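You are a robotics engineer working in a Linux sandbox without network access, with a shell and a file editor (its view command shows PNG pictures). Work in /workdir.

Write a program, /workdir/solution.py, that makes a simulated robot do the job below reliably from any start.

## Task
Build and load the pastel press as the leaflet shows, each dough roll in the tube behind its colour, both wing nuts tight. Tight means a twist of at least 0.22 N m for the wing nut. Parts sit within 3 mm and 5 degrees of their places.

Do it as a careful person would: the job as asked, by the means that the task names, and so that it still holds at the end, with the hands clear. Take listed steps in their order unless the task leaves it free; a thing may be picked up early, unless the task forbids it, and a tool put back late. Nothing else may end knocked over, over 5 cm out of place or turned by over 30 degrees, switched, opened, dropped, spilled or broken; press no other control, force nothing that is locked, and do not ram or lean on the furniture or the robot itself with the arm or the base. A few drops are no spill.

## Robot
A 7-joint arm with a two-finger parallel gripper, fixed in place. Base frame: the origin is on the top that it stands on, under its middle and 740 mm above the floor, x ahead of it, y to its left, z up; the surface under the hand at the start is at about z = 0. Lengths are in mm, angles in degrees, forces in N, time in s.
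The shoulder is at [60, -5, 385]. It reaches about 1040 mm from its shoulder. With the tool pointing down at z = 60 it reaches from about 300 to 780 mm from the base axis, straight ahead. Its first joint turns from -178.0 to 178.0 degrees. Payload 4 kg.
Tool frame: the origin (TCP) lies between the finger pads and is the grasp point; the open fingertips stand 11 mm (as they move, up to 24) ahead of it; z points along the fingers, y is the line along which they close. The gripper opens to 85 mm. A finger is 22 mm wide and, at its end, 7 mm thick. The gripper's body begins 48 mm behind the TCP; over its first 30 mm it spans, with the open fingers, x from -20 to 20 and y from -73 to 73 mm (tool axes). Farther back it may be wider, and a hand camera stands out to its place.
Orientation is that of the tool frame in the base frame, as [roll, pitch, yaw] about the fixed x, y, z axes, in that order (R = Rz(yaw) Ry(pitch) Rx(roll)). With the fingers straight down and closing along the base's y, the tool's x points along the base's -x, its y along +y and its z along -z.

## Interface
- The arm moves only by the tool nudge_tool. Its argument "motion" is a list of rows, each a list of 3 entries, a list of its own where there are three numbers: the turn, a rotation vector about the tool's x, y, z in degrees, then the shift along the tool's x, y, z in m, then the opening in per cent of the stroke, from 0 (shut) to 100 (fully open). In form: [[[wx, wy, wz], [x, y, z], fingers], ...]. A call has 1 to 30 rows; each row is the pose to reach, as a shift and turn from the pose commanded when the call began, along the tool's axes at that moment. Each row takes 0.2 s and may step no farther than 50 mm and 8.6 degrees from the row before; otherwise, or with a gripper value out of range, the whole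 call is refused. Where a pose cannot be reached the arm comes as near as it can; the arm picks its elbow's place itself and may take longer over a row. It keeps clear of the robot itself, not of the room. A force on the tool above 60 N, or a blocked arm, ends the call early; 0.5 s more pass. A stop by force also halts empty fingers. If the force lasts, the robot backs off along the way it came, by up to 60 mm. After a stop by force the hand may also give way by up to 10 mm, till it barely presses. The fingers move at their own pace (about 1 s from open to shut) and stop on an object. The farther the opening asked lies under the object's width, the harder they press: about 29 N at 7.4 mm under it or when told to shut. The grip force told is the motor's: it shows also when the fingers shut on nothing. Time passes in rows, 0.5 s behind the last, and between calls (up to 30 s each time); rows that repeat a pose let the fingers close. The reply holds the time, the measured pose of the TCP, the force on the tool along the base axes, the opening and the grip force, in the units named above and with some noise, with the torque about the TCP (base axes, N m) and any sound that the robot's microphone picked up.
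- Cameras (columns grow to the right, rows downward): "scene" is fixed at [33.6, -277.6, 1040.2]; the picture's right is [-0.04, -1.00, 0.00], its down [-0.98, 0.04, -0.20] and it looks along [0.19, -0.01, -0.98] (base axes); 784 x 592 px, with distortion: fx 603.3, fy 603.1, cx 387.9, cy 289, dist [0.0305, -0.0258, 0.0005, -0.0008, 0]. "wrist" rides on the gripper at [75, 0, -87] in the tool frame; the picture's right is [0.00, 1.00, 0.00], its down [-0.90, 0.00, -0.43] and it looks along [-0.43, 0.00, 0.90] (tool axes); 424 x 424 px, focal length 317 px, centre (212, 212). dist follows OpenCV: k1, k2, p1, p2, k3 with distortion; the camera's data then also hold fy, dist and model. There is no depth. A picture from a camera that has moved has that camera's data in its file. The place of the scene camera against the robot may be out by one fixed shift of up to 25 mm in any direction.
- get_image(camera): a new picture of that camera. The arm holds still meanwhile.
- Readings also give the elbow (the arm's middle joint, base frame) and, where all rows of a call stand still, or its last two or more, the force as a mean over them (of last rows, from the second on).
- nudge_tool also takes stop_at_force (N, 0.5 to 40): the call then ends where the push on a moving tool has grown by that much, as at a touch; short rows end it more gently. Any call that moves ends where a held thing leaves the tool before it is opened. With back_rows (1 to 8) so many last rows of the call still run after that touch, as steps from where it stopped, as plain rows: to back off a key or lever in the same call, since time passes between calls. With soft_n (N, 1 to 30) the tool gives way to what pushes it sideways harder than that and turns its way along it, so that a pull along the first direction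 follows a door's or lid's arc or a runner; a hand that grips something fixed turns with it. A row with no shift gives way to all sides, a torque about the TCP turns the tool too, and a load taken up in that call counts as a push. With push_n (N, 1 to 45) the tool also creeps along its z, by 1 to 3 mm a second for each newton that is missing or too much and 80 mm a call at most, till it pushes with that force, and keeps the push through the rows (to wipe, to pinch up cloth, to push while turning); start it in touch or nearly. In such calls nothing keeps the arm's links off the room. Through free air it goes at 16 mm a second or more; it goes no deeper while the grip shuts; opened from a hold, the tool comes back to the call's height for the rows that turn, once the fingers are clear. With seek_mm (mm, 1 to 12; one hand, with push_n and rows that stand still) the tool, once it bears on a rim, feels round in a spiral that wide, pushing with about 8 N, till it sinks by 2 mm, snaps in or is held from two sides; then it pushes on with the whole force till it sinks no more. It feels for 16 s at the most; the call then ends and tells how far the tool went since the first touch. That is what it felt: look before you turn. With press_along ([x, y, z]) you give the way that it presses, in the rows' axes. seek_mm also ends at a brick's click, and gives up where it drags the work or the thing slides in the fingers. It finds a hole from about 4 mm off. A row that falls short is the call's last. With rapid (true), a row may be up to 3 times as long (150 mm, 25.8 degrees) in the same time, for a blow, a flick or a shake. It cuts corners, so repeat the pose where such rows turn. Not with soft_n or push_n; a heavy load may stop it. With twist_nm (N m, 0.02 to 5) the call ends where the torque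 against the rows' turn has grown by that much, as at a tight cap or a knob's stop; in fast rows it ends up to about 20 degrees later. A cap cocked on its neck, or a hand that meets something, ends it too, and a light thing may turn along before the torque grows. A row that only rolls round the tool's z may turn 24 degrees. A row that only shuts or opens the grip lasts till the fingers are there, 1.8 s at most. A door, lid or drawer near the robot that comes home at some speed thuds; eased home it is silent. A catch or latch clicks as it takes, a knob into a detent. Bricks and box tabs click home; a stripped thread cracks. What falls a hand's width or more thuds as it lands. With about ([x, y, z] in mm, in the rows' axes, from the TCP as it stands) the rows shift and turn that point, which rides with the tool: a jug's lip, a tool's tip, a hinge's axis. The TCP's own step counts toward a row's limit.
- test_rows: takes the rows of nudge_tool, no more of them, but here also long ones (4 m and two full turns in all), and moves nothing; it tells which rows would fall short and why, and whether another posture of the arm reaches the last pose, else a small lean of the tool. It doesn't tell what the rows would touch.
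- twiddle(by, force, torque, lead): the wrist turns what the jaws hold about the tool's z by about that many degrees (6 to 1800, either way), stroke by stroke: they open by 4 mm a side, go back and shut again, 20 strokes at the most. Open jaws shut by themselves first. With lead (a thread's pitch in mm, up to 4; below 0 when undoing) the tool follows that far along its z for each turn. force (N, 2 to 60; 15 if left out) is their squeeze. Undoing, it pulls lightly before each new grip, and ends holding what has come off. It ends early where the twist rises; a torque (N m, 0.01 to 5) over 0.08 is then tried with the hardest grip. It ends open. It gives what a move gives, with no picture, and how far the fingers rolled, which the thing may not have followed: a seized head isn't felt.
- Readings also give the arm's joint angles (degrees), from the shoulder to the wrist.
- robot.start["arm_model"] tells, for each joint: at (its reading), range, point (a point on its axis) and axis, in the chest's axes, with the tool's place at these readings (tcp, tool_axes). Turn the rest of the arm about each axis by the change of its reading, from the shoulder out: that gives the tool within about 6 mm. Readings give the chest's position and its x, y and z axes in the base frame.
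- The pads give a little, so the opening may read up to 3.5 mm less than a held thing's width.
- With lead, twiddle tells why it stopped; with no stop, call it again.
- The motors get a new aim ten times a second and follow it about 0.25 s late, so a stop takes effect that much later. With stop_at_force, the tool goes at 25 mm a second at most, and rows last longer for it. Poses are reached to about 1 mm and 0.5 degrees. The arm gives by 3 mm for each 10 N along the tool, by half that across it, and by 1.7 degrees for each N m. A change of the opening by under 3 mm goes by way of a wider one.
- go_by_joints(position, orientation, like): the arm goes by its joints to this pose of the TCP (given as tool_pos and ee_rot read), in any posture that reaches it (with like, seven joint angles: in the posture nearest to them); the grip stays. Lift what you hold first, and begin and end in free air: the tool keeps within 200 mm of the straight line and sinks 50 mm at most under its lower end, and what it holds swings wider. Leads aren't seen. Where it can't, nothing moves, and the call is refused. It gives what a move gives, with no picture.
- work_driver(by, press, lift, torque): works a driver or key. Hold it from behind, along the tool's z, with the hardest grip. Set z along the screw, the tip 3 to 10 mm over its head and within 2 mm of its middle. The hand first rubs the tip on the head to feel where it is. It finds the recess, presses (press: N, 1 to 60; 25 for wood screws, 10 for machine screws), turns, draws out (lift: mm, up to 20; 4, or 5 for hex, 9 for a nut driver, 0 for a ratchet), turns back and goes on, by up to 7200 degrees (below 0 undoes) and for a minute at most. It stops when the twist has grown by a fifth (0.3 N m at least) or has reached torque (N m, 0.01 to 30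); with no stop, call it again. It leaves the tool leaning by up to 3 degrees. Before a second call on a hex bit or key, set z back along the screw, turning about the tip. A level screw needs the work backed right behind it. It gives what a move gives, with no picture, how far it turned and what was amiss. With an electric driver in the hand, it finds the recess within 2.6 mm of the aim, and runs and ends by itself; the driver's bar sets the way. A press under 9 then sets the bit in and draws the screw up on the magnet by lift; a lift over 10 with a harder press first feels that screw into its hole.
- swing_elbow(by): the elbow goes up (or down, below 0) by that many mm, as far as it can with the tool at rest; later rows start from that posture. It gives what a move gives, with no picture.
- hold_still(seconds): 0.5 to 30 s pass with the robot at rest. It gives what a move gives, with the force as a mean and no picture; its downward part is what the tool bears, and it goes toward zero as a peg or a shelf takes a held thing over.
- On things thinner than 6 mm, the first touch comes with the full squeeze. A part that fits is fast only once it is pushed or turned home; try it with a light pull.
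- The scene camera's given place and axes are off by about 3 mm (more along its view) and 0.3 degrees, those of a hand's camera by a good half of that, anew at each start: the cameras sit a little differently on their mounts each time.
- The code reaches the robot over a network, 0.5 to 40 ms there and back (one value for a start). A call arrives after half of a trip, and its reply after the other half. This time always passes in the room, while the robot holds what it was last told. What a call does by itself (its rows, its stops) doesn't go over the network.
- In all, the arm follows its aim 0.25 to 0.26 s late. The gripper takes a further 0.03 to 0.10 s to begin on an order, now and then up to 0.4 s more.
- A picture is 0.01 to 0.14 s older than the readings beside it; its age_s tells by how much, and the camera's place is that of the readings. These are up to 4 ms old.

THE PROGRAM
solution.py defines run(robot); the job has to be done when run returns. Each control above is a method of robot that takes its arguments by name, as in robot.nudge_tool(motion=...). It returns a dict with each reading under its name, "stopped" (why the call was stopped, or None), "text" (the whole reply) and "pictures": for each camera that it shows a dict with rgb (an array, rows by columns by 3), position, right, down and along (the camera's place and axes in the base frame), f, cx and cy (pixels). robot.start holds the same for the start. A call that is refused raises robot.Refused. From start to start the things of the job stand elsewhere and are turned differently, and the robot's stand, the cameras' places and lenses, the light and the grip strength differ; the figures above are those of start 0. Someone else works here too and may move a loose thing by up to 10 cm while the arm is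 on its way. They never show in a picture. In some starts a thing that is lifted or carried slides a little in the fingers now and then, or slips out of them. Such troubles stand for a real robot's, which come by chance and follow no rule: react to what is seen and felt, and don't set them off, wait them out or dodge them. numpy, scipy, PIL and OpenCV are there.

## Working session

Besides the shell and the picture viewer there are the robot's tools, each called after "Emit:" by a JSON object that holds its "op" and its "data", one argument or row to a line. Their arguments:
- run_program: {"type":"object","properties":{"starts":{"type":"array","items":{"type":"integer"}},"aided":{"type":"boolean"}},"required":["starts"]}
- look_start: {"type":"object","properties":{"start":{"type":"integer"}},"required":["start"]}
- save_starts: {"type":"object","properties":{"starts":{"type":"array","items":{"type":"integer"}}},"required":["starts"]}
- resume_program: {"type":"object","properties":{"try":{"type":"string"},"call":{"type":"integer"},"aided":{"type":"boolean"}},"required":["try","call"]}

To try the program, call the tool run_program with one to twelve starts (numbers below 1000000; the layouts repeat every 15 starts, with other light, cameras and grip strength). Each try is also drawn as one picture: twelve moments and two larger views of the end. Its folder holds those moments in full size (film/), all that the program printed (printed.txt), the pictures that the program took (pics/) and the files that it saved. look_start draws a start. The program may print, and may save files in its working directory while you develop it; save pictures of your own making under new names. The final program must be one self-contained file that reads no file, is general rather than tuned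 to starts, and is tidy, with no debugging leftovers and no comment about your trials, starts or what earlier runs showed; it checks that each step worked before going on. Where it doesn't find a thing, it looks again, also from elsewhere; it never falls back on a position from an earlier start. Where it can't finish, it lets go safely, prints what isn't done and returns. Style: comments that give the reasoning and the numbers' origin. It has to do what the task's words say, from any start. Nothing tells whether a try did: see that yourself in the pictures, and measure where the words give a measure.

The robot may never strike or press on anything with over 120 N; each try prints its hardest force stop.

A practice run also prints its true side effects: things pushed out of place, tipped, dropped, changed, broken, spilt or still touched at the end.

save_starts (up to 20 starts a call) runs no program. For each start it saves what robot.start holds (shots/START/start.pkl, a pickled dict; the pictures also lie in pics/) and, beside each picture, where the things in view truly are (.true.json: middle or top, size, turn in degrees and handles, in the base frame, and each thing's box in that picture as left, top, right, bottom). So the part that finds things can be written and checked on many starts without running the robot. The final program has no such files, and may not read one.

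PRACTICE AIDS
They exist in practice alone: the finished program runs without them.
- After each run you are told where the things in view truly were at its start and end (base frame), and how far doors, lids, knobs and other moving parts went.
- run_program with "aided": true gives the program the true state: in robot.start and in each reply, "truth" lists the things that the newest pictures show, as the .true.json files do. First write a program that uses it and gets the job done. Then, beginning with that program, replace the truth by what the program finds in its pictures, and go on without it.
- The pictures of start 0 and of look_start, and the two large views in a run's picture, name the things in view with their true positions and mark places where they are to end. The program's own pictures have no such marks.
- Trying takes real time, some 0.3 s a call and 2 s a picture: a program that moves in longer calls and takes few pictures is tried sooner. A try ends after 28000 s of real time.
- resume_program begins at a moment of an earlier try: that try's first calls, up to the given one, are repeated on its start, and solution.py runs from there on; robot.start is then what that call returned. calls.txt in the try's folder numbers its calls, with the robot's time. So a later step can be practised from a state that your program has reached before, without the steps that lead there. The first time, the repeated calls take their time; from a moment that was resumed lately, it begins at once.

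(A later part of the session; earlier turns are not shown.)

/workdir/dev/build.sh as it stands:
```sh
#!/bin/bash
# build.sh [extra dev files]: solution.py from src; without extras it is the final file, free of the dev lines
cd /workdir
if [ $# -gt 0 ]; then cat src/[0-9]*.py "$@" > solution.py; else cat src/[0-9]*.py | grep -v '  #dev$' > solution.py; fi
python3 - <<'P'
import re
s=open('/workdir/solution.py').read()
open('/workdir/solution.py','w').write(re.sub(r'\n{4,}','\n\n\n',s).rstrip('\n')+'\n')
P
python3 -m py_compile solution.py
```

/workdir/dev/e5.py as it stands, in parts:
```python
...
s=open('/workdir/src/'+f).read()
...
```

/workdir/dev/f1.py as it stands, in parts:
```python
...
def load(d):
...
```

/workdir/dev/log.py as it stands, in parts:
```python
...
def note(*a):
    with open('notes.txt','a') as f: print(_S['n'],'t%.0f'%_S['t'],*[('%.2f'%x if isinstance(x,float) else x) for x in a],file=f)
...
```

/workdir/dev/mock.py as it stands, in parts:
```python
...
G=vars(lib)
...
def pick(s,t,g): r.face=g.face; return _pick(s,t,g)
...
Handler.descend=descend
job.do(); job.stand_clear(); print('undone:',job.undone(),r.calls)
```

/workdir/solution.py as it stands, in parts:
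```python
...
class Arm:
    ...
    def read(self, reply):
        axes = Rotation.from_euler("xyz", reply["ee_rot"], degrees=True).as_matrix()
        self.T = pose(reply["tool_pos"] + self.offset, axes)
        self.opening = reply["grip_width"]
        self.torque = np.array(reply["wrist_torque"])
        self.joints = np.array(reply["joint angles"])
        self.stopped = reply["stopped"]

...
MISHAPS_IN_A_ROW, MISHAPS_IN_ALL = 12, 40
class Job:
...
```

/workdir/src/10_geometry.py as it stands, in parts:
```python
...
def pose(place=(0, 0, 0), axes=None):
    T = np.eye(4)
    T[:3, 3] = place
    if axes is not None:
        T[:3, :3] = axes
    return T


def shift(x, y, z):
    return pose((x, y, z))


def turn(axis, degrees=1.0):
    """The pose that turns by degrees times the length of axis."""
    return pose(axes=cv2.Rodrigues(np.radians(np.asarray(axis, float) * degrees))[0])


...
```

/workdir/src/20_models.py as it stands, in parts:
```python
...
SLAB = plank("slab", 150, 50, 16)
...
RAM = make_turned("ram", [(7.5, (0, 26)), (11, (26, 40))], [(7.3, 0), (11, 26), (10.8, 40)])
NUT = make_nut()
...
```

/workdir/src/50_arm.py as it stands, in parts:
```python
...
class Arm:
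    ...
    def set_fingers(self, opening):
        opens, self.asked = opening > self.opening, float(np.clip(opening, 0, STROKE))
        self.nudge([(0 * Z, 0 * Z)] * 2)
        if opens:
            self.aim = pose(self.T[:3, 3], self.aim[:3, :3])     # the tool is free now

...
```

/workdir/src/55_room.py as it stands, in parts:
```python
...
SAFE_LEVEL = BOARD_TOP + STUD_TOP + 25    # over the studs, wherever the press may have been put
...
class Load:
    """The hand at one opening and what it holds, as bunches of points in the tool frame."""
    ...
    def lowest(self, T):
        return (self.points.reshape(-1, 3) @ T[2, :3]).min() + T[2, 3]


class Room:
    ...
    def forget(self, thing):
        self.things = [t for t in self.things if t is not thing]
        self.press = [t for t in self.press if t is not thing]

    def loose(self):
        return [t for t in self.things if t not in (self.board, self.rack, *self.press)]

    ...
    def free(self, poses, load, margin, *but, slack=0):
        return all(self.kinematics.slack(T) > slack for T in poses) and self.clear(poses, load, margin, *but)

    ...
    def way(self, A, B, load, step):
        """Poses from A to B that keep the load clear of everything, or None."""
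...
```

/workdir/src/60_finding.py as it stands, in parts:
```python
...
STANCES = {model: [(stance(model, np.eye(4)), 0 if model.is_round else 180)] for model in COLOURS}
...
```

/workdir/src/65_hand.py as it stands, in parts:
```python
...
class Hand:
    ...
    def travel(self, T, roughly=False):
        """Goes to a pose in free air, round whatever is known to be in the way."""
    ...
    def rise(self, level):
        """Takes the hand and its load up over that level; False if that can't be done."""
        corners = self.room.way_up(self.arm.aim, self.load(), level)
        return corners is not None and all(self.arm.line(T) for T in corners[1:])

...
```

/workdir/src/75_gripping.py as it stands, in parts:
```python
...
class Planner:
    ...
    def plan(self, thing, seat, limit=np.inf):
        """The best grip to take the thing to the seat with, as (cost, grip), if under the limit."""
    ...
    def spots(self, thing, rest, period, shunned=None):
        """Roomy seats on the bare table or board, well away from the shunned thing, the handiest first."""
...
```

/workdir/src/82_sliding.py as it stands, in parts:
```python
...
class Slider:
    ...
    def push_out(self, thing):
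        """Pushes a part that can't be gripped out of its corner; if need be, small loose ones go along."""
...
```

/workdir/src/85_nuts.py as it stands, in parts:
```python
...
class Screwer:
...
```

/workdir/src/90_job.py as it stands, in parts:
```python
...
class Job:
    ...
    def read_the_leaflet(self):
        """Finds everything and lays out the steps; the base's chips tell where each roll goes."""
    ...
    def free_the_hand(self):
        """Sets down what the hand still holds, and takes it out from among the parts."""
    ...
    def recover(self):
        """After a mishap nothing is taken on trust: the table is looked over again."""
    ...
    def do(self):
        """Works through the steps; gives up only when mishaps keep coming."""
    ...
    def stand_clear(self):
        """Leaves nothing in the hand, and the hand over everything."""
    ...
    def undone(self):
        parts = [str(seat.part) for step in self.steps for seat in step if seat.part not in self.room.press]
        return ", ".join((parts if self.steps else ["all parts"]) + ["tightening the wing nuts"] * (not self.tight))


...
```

View /workdir/v/b1.png

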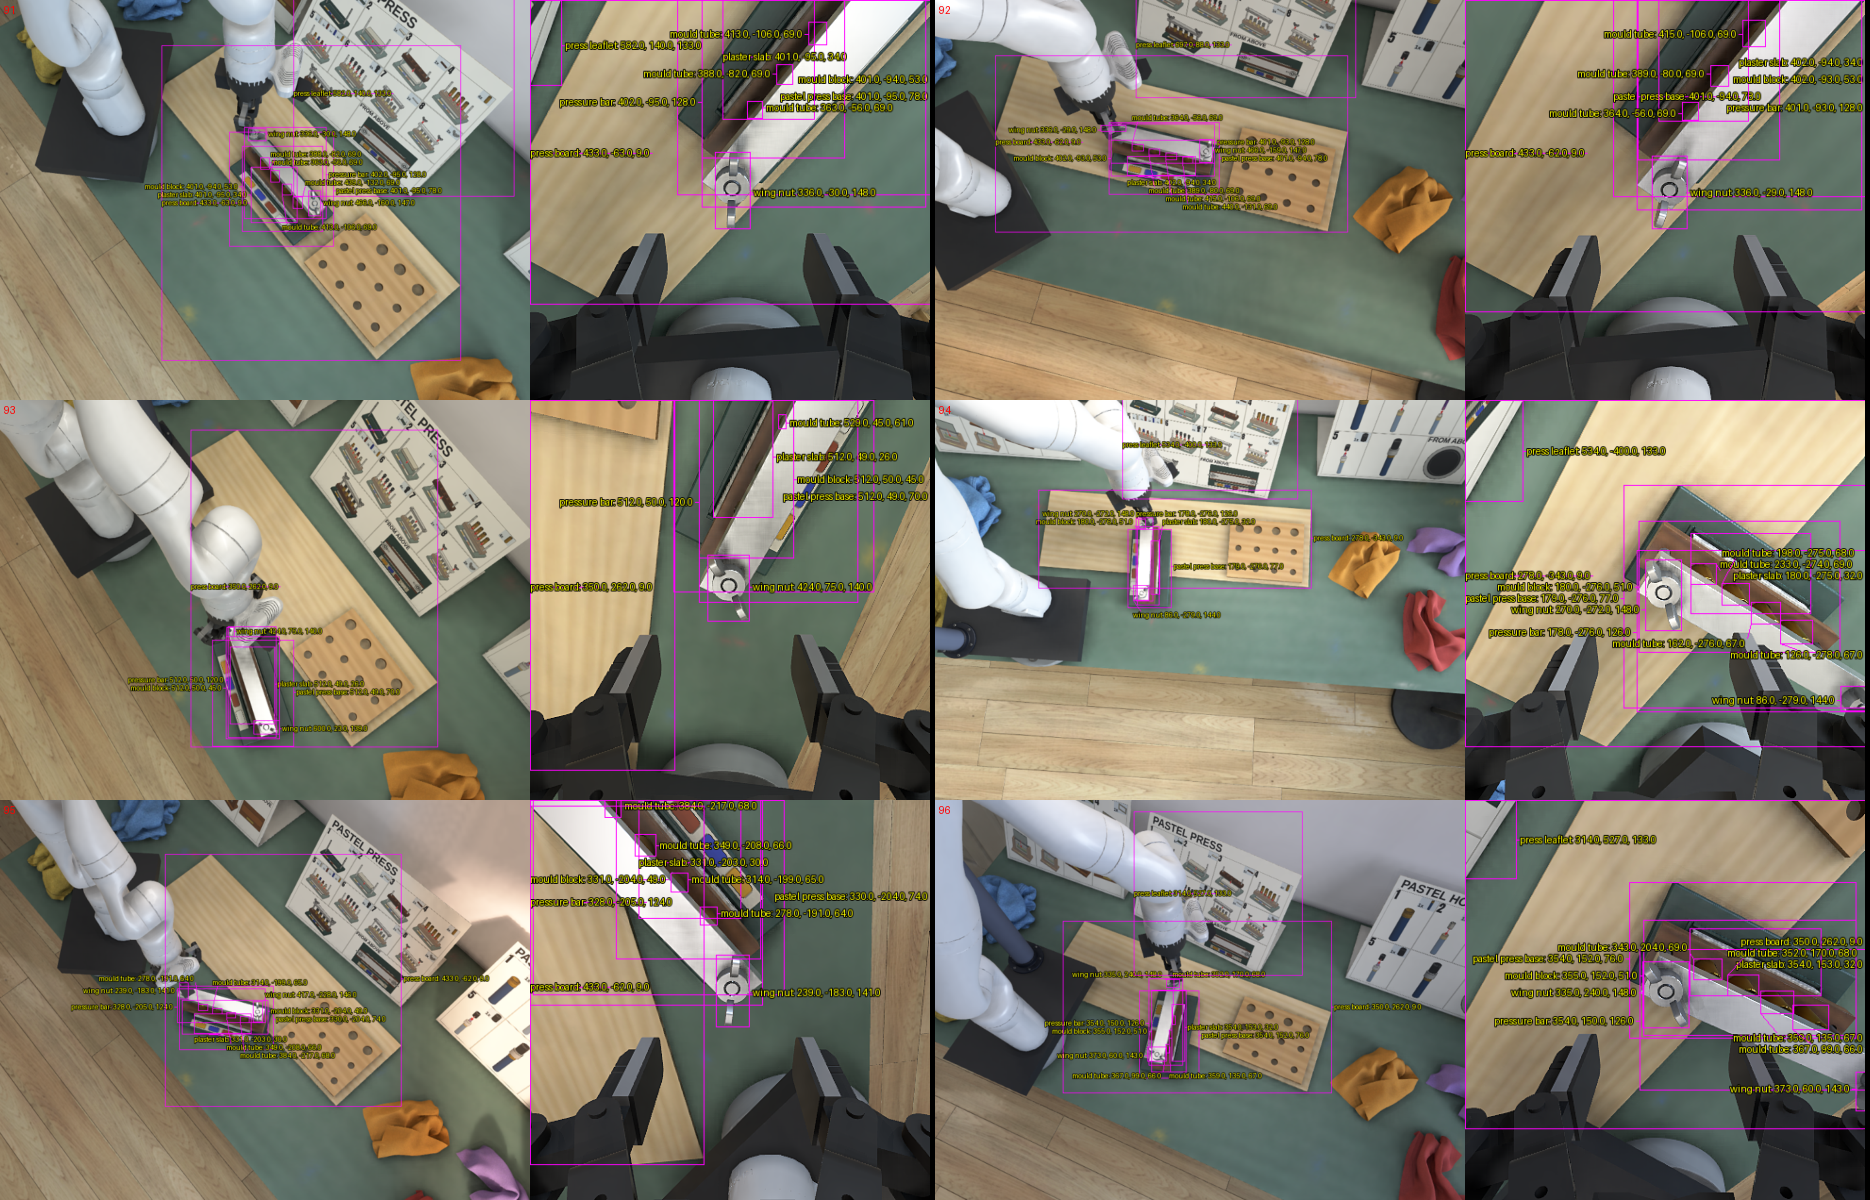

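View /workdir/v/b.png

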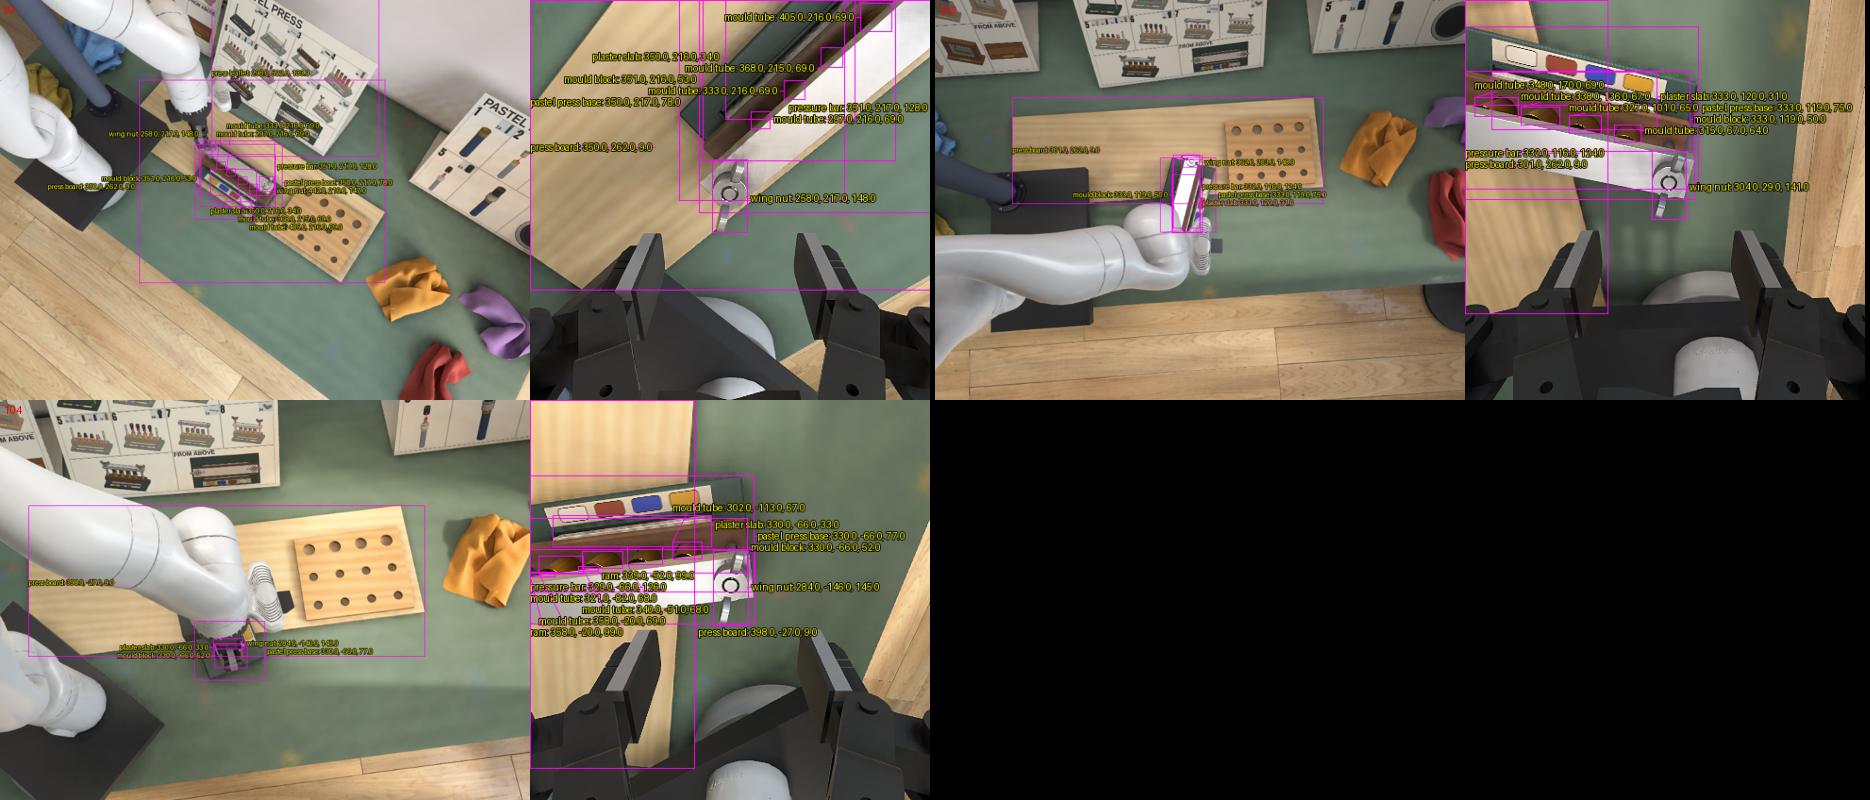

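```bash
cd /workdir && for s in 81 89 78 76; do echo == $s; ls runs/020_start$s | grep snap | sed 's/snap//; s/.pkl//; s/_step//' | tr '\n' ' '; echo; grep -n "LET FALL\|TROUBLE" runs/020_start$s/notes.txt | cut -d: -f2- | cut -c1-100 | tail -9; done
```

```text
== 81
0000 0024 0076 0114 0154 0194 0229 0268 0289 0325 0374 0395 0415 0435 0455 0474 0514 0534 0553 0609 0668 0717 0737 0759 0799 0858 0880 0909 0990 1063 1120 1187 1237_nogrip 1237 1286 1352 
927 t1992 LET FALL wing nut [530.8   3.  163.2]
927 t1992 TROUBLE the wing nut slipped out of the fingers 
990 t2140 TROUBLE no wing nut is to be found 
1063 t2329 TROUBLE no wing nut is to be found 
1120 t2455 TROUBLE no wing nut is to be found 
1187 t2608 TROUBLE no wing nut is to be found 
1237 t2721 TROUBLE the wing nut can't be gripped where it is 
1286 t2826 TROUBLE no wing nut is to be found 
1352 t2994 TROUBLE no wing nut is to be found 
== 89
0000 0021 0065 0125 0181 0201 0222 0269 0292 0312 0335 0355 0374 0393 0414 0447 0469 0517 0537 0560 0580 0644 0666 0732 0770_nogrip 0770 0831 0896 0956 1022 1084 
697 t1488 TROUBLE the wing nut slipped out of the fingers 
743 t1573 LET FALL wing nut [ 280.  -154.3  199.7]
743 t1573 TROUBLE the wing nut slipped out of the fingers 
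770 t1615 TROUBLE the wing nut can't be gripped where it is 
831 t1750 TROUBLE no wing nut is to be found 
896 t1893 TROUBLE no wing nut is to be found 
956 t2023 TROUBLE no wing nut is to be found 
1022 t2172 TROUBLE no wing nut is to be found 
1084 t2304 TROUBLE no wing nut is to be found 
== 78
0000 0024 0068_nogrip 0068 0097_nogrip 0097 0145_nogrip 0145 0193 0252 0334 0381_nogrip 0381 
38 t132 LET FALL slab [524.4 102.6  93.8]
38 t132 TROUBLE the slab slipped out of the fingers 
68 t179 TROUBLE the slab can't be gripped where it is 
97 t257 TROUBLE the slab can't be gripped where it is 
145 t377 TROUBLE the slab can't be gripped where it is 
204 t549 TROUBLE the slab isn't where it was 
266 t692 TROUBLE the slab isn't where it was 
334 t862 TROUBLE no slab is to be found 
381 t971 TROUBLE the slab can't be gripped where it is 
== 76
0000 0020 0066 0104 0130 0156 0199 0219 0239 0265 0294 0323 0381 0400 0421 0455 0478_nogrip 0478 0504_nogrip 0504 0550_nogrip 0550 0592 0651_nogrip 0651 0699_nogrip 0699 0748_nogrip 0748 0795_nogrip 0795 
432 t1001 TROUBLE the yellow roll slipped out of the fingers 
478 t1110 TROUBLE the yellow roll can't be gripped where it is 
504 t1182 TROUBLE the yellow roll can't be gripped where it is 
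550 t1312 TROUBLE the yellow roll can't be gripped where it is 
600 t1470 TROUBLE the yellow roll isn't where it was 
651 t1588 TROUBLE the yellow roll can't be gripped where it is 
699 t1718 TROUBLE the yellow roll can't be gripped where it is 
748 t1864 TROUBLE the yellow roll can't be gripped where it is 
795 t1992 TROUBLE the yellow roll can't be gripped where it is 
```

```bash
cd /workdir && cat > dev/res.py <<'P'

# ---- development only: go on from a saved moment, till the lost part is in ----
_CASES=[('020_start81',990),('020_start89',770),('020_start78',68),('020_start76',478)]
_run2=run
def run(robot):
    global RESUME,MISHAPS_IN_A_ROW
    def when(c): return float([l for l in open('/workdir/runs/%s/calls.txt'%c[0]) if l.startswith('%d '%c[1])][0].split()[1])
    c=min(_CASES,key=lambda c:abs(when(c)-robot.start['t'])); print(c,when(c),robot.start['t'])
    RESUME='/workdir/runs/%s/snap%04d_step.pkl'%c; MISHAPS_IN_A_ROW=5
    real=Job.put_one_in
    def one(s): real(s); s.tight=True; print('the part is in')
    Job.put_one_in=one
    _run2(robot)
P
dev/build.sh dev/log.py dev/res.py; for c in 81:990 89:770 78:68 76:478; do grep "^${c#*:} " runs/020_start${c%:*}/calls.txt; grep "^${c#*:} " runs/020_start${c%:*}/log.txt | cut -c1-100; done; grep -l "RESUME='" runs/*/solution.py | head -3; grep -h "^RESUME" runs/01[0-6]*/solution.py | sort | uniq -c
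```

```text
990 2154.9 s nudge_tool
990 get_image {'camera': 'wrist'} => taken
770 1630.2 s nudge_tool
770 get_image {'camera': 'wrist'} => taken
68 179.1 s get_image
68 get_image {'camera': 'wrist'} => taken
478 1140.8 s nudge_tool
478 get_image {'camera': 'wrist'} => taken
     12 RESUME=None
```

```bash
cd /workdir && for c in 81:990 89:770 78:68 76:478; do r=runs/020_start${c%:*}; n=${c#*:}; k=$(head -n $((n+1)) $r/log.txt | grep -c REFUSED); echo $c refused $k: $(grep "^$((n-k)) " $r/calls.txt) $(ls -la $r/snap$(printf %04d $n)_step.pkl | awk '{print $5}'); done
python3 - <<'P'
import base64
cases=[]
for s,n in ((81,990),(89,770),(78,68),(76,478)):
    r='/workdir/runs/020_start%d'%s
    k=sum('REFUSED' in l for l in open(r+'/log.txt').read().split('\n')[:n+1])
    t=float([l for l in open(r+'/calls.txt') if l.startswith('%d '%(n-k))][0].split()[1])
    cases.append((t,n,base64.b64encode(open(r+'/snap%04d_step.pkl'%n,'rb').read()).decode()))
open('/workdir/dev/res.py','w').write('''

# ---- development only: go on from a saved moment, till the lost part is in ----
_CASES=%r
_run2=run
def run(robot):
    global RESUME,MISHAPS_IN_A_ROW
    import base64
    t,n,data=min(_CASES,key=lambda c:abs(c[0]-robot.start.get('t',0))); print(t,n,robot.start.get('t'),list(robot.start))
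    RESUME='snap%%04d_in.pkl'%%n; open(RESUME,'wb').write(base64.b64decode(data)); MISHAPS_IN_A_ROW=5
    real=Job.put_one_in
    def one(s): real(s); s.tight=True; print('the part is in')
    Job.put_one_in=one
    _run2(robot)
'''%cases)
P
dev/build.sh dev/log.py dev/res.py; ls -la solution.py
```

```text
81:990 refused 3: 987 2139.7 s get_image 1707101
89:770 refused 2: 768 1614.8 s get_image 1663707
78:68 refused 0: 68 179.1 s get_image 1493176
76:478 refused 1: 477 1110.1 s get_image 1740391
-rw-r--r-- 1 agent agent 8964458 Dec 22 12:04 solution.py
```

Emit:
{"op": "resume_program", "data": {
  "try": "020_start78",
  "call": 68,
  "aided": true
}}

```text
start 78: the program ran to its end; ended at 277 s after 46 calls; force stops 0; side effects: none; picture: runs/022_start78/film.png
truly, at the start (base frame, mm): pastel press base middle [512.0, 49.0, 70.0], turned -16.0 degrees; plaster slab middle [277.0, 125.0, 14.0], turned -120.0 degrees; mould block middle [95.0, 262.0, 19.0], turned 0.0 degrees; pressure bar middle [100.0, 332.0, 16.0], turned 0.0 degrees; mould tube middle [527.0, 300.0, 36.0], turned 0.0 degrees; yellow dough roll middle [631.0, 184.0, 27.0], turned 0.0 degrees; ram middle [696.0, 50.0, 20.0], turned 88.0 degrees; mould tube middle [579.0, 300.0, 36.0], turned 0.0 degrees; blue dough roll middle [527.0, 184.0, 27.0], turned 0.0 degrees; ram middle [600.0, 362.0, 28.0], turned 136.0 degrees; mould tube middle [631.0, 300.0, 36.0], turned 0.0 degrees; brown dough roll middle [683.0, 184.0, 27.0], turned 0.0 degrees; ram middle [453.0, 229.0, 28.0], turned -156.0 degrees; mould tube middle [683.0, 300.0, 36.0], turned 0.0 degrees; white dough roll middle [579.0, 184.0, 27.0], turned 0.0 degrees; ram middle [750.0, 288.0, 20.0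], turned -2.0 degrees
truly, at the end (base frame, mm): pastel press base middle [512.0, 49.0, 70.0], turned -16.0 degrees; plaster slab middle [513.0, 50.0, 26.0], turned -16.0 degrees; mould block middle [95.0, 262.0, 19.0], turned 0.0 degrees; pressure bar middle [100.0, 332.0, 16.0], turned 0.0 degrees; mould tube middle [527.0, 300.0, 36.0], turned 0.0 degrees; yellow dough roll middle [631.0, 184.0, 27.0], turned 0.0 degrees; ram middle [696.0, 50.0, 20.0], turned 88.0 degrees; mould tube middle [579.0, 300.0, 36.0], turned 0.0 degrees; blue dough roll middle [527.0, 184.0, 27.0], turned 0.0 degrees; ram middle [600.0, 362.0, 28.0], turned 136.0 degrees; mould tube middle [631.0, 300.0, 36.0], turned 0.0 degrees; brown dough roll middle [683.0, 184.0, 27.0], turned 0.0 degrees; ram middle [453.0, 229.0, 28.0], turned -156.0 degrees; mould tube middle [683.0, 300.0, 36.0], turned 0.0 degrees; white dough roll middle [579.0, 184.0, 27.0], turned 0.0 degrees; ram middle [750.0, 288.0, 20.0], turned -2.0 degrees
179.1 68 179.0 ['stopped', 'text', 't', 'tool_pos', 'ee_rot', 'contact_force', 'wrist_torque', 'grip_width', 'finger_force', 'joint angles', 'elbow', 'chest position', 'chest axes', 'taken', 'truth', 'pictures', 'arm_model']
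the part is in
undone: block, tube, tube, tube, tube, yellow roll, blue roll, brown roll, white roll, ram, ram, ram, ram, bar, wing nut, wing nut
```

```bash
cd /workdir; cut -c1-150 runs/022_start78/notes.txt | head -30
```

```text
68 t179 -- slab inf True None
68 t179 -- neighbour None
74 t198 inspect slab 0.77 True [539.74 138.06  18.84] [-0.05 -0.48  0.88] T[ 0.3 -0.1  0.2] t151
77 t210 hover slab 0.93 [ 0.34 -0.27 -0.19 -0.87 -0.28 -0.09] T[ 0.5 -0.3  0.3] t151
81 t217 closed 50.60 [-0.02  0.02  0.11] [ 0.5  -0.15 -0.02 -0.    0.07  0.03]
82 t217 gripped 0.76 0.76 [-0.87 -0.35  0.25  0.55 -0.04 -0.1 ] T[-0.9  0.3  0.1] t151
83 t219 lifted 50.60 [ 0.02  0.04 -0.94] [-0.04 -0.1   0.03]
85 t225 in hand 0.84 0.84 [-0.27 -0.03  0.08 -1.34  0.2  -0.03] T[ 0.7 -0.1  1.2] t179
87 t230 set down [ 0.14 -0.4   0.38  0.08  0.13 -0.24] [-1.1 -0.3  0.3]
89 t233 -- slab 27.07 True [[-0.14  0.   -0.99]
 [ 2.51  0.   28.39]]
90 t235 straighten [ 62.1  46.9  31.3 123.1 -50.1  17.5   9.8]
94 t243 hover slab 0.89 [-2.4   0.09 -1.19  0.   -0.01  0.71] T[0.  0.7 1.2] t180
98 t250 closed 49.70 [0.04 0.04 0.32] [ 0.12 -0.13 -0.75  0.39  0.01  0.06]
99 t250 gripped 0.89 0.89 [-0.28  0.14 -0.   -0.02  0.02  0.06] T[-0.3  0.2  1.2] t180
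100 t252 lifted 49.70 [-0.31 -0.2  -0.87] [0.03 0.05 0.02]
100 t252 straighten [ 47.5  44.8   9.  134.5  16.3  -5.6 -55.7]
104 t260 in hand 0.89 0.89 [ 0.07 -0.05 -0.42 -0.03  0.03  0.05] T[-0.4  0.3  1.7] t180
104 t260 press 0.81 [-0.27  0.56  0.11] T[-0.2  0.3 -0.1] t0
108 t269 down -1.25 False [ 0.9 -0.5 -0.1] [ 0.13 -0.05]
112 t274 press 0.89 [ 0.17 -0.6  -0.22] T[-0.1 -0.3 -0.1] t0
112 t274 check slab 0.93 [ 0.47  0.19 -0.07  0.   -0.   -0.1 ] T[ 0.3  0.6 -0.6] t180
```

Emit:
{"op": "resume_program", "data": {
  "try": "020_start89",
  "call": 768,
  "aided": true
}}

```text
start 89: the program ran to its end; ended at 1723 s after 56 calls; force stops 0; side effects: none; picture: runs/023_start89/film.png
truly, at the start (base frame, mm): pastel press base middle [312.0, -62.0, 77.0], turned 50.0 degrees; plaster slab middle [164.0, 93.0, 16.0], turned -45.0 degrees; mould block middle [274.0, 272.0, 17.0], turned -45.0 degrees; pressure bar middle [270.0, 199.0, 16.0], turned -45.0 degrees; mould tube middle [549.0, -125.0, 36.0], turned -45.0 degrees; yellow dough roll middle [541.0, -281.0, 27.0], turned -45.0 degrees; ram middle [537.0, 24.0, 20.0], turned 10.0 degrees; mould tube middle [586.0, -162.0, 36.0], turned -45.0 degrees; blue dough roll middle [467.0, -207.0, 27.0], turned -45.0 degrees; ram middle [371.0, -215.0, 20.0], turned 129.0 degrees; mould tube middle [623.0, -199.0, 36.0], turned -45.0 degrees; brown dough roll middle [578.0, -318.0, 27.0], turned -45.0 degrees; ram middle [609.0, -64.0, 20.0], turned -47.0 degrees; mould tube middle [660.0, -235.0, 36.0], turned -45.0 degrees; white dough roll middle [504.0, -244.0, 27.0], turned -45.0 degrees; ram middle [517.0, -451.0, 20.0], turned 128.0 degrees
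truly, at the end (base frame, mm): pastel press base middle [327.0, -72.0, 77.0], turned 61.0 degrees; plaster slab middle [327.0, -71.0, 33.0], turned -119.0 degrees; mould block middle [327.0, -70.0, 52.0], turned -119.0 degrees; pressure bar middle [326.0, -72.0, 132.0], turned -119.0 degrees; mould tube middle [327.0, -72.0, 73.0], turned -33.0 degrees; yellow dough roll middle [490.0, -190.0, 25.0], turned -167.0 degrees; ram middle [317.0, -89.0, 103.0], turned 146.0 degrees; mould tube middle [586.0, -162.0, 36.0], turned -45.0 degrees; ram middle [306.0, -126.0, 68.0], turned 99.0 degrees; mould tube middle [623.0, -199.0, 36.0], turned -45.0 degrees; brown dough roll middle [578.0, -318.0, 27.0], turned -45.0 degrees; ram middle [336.0, -57.0, 104.0], turned -61.0 degrees; mould tube middle [353.0, -23.0, 69.0], turned -30.0 degrees; white dough roll middle [504.0, -244.0, 27.0], turned -48.0 degrees; ram middle [214.0, -24.0, 10.0], turned 36.0 degrees; wing nut middle [407.0, 55.0, 20.0], turned -67.0 degrees
1614.8 770 1601.0 ['stopped', 'text', 't', 'tool_pos', 'ee_rot', 'contact_force', 'wrist_torque', 'grip_width', 'finger_force', 'joint angles', 'elbow', 'chest position', 'chest axes', 'taken', 'truth', 'pictures', 'arm_model']
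Mishap: the camera can't be brought to the wing nut.
the part is in
undone:
```

```bash
cd /workdir && cat > dev/t7.py <<'P'

# ---- development only: nuts are laid on their sides, to practise standing them up; then two pushes ----
def _run(robot):
    global MISHAPS_IN_A_ROW
    MISHAPS_IN_A_ROW=3
    job=Job(robot); job.read_the_leaflet(); job.steps=[job.steps[-1]]
    room,hand,arm=job.room,job.hand,job.arm
    rng=np.random.default_rng(int(robot.start['pictures']['scene']['rgb'].astype(int).sum()))
    Screwer.tighten=lambda *a:None
    try:
        for nut in [t for t in room.loose() if t.model is NUT]:
            for _ in range(3):
                job.planner.memory={}
                stop=list(islice(job.planner.spots(nut,*STANCES[NUT][0]),18))[-1 if rng.random()<0.5 else 0]
                grip=job.planner.plan(nut,stop)[1]
                if grip and job.handler.pick(nut,grip): break
            if not hand.held: continue
            for k in range(400):
                T=pose(stop.T[:3,3])@turn(Z,rng.uniform(0,360))@turn(X,rng.uniform(58,75))@turn(Z,rng.uniform(-35,35))@hand.grip
                T=shift(0,0,stop.T[2,3]+16-Load(50,nut,hand.grip).lowest(T))@T
                if room.free([T],Load(50,nut,hand.grip),10,slack=8) and room.way(arm.aim,T,hand.load(),32): break
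            hand.travel(T); arm.set_fingers(45); note('LET FALL',nut,nut.middle); hand.held=None; nut.T=stop.T; hand.rise(SAFE_LEVEL)
    except Trouble as e: note('TROUBLE in setup',e)
    for nut in [t for t in room.loose() if t.model is NUT]:
        if nut is not hand.held: room.forget(nut)
    job.recover(); job.do(); job.stand_clear(); print('undone:',job.undone())
    for m in (RAM,SLAB):
        try:
            t=[t for t in room.loose() if t.model is m][0]; note('before push',t,t.middle); job.slider.push_out(t); job.free_the_hand()
        except Trouble as e: note('TROUBLE in push',e)
    job.stand_clear()
P
tail -8 src/82_sliding.py; dev/build.sh dev/log.py dev/t7.py; sed -n '/^r=R(); job=Job/,$p' dev/mock.py | head -3; timeout 500 python3 dev/mock.py 017_start53 2>&1 | tail -3
```

```text
        note('push out', thing, move, tool is not None and tool[:3, 2:].T)  #dev
        if tool is not None:
            self.arm.set_fingers(0)
            self.hand.travel(tool @ shift(0, 0, -HOVER))
            if self.hand.feel(tool, 5, 4):
                # The heaviest part weighs 8 N, so with more than 10 it is caught.
                self.hand.feel(pose(move) @ tool, 10, 4)
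                note('pushed', (self.arm.T - tool)[:3, 3], self.arm.force, self.arm.stopped)  #dev
r=R(); job=Job(r); job.read_the_leaflet(); print('survey done',r.n,[(m.name,c) for m,c in job.scout.missing()],flush=True)
r.live=True; r.T=job.arm.T; r.w=85; r.tq=0; r.hold=-9; r.face=None; r.k=0
# the real looking is run, but its results are thrown away
-- wing nut 19.26 True [[ 0.    0.   -1.  ]
 [-0.    0.   26.81]]
undone:  457
```

```bash
cd /workdir && python3 - <<'P'
s=open('dev/mock.py').read()
s=s.replace("job.do(); job.stand_clear(); print('undone:',job.undone(),r.calls)","""G['Job']=lambda r:job; job.read_the_leaflet=lambda:None; job.recover=lambda:None; job.do=lambda:None
G['note']=lambda *a:print(*a) if a[0].startswith(('LET','TROU','push','before')) else None
exec(open('/workdir/dev/t7.py').read(),G); G['_run'](r)""")
open('dev/mock7.py','w').write(s)
P
timeout 500 python3 dev/mock7.py 017_start53 2>&1 | tail -14
```

```text
missing [] []
chips ['yellow', 'blue', 'brown', 'white'] [35.84 41.   38.78 45.  ] [35.84 41.   38.78 45.  ]
survey done 19 []
LET FALL wing nut [ 405.8  -272.78   59.24]
LET FALL wing nut [ 360.83 -348.41   61.39]
undone: wing nut, wing nut, tightening the wing nuts
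before push ram [ 261.   -391.64   20.3 ]
push out ram [-22.98 -19.28   0.  ] [[  -0.     -0.     -1.  ]
 [ 282.42 -373.67   52.67]]
pushed [-23.04 -19.32   0.05] [0 0 0] None
before push slab [ 700.37 -182.4    15.89]
push out slab [ 5.21 29.54  0.  ] [[   0.      0.     -1.  ]
 [ 692.76 -225.53   36.25]]
pushed [ 5.36 29.25 -0.11] [0 0 0] None
```

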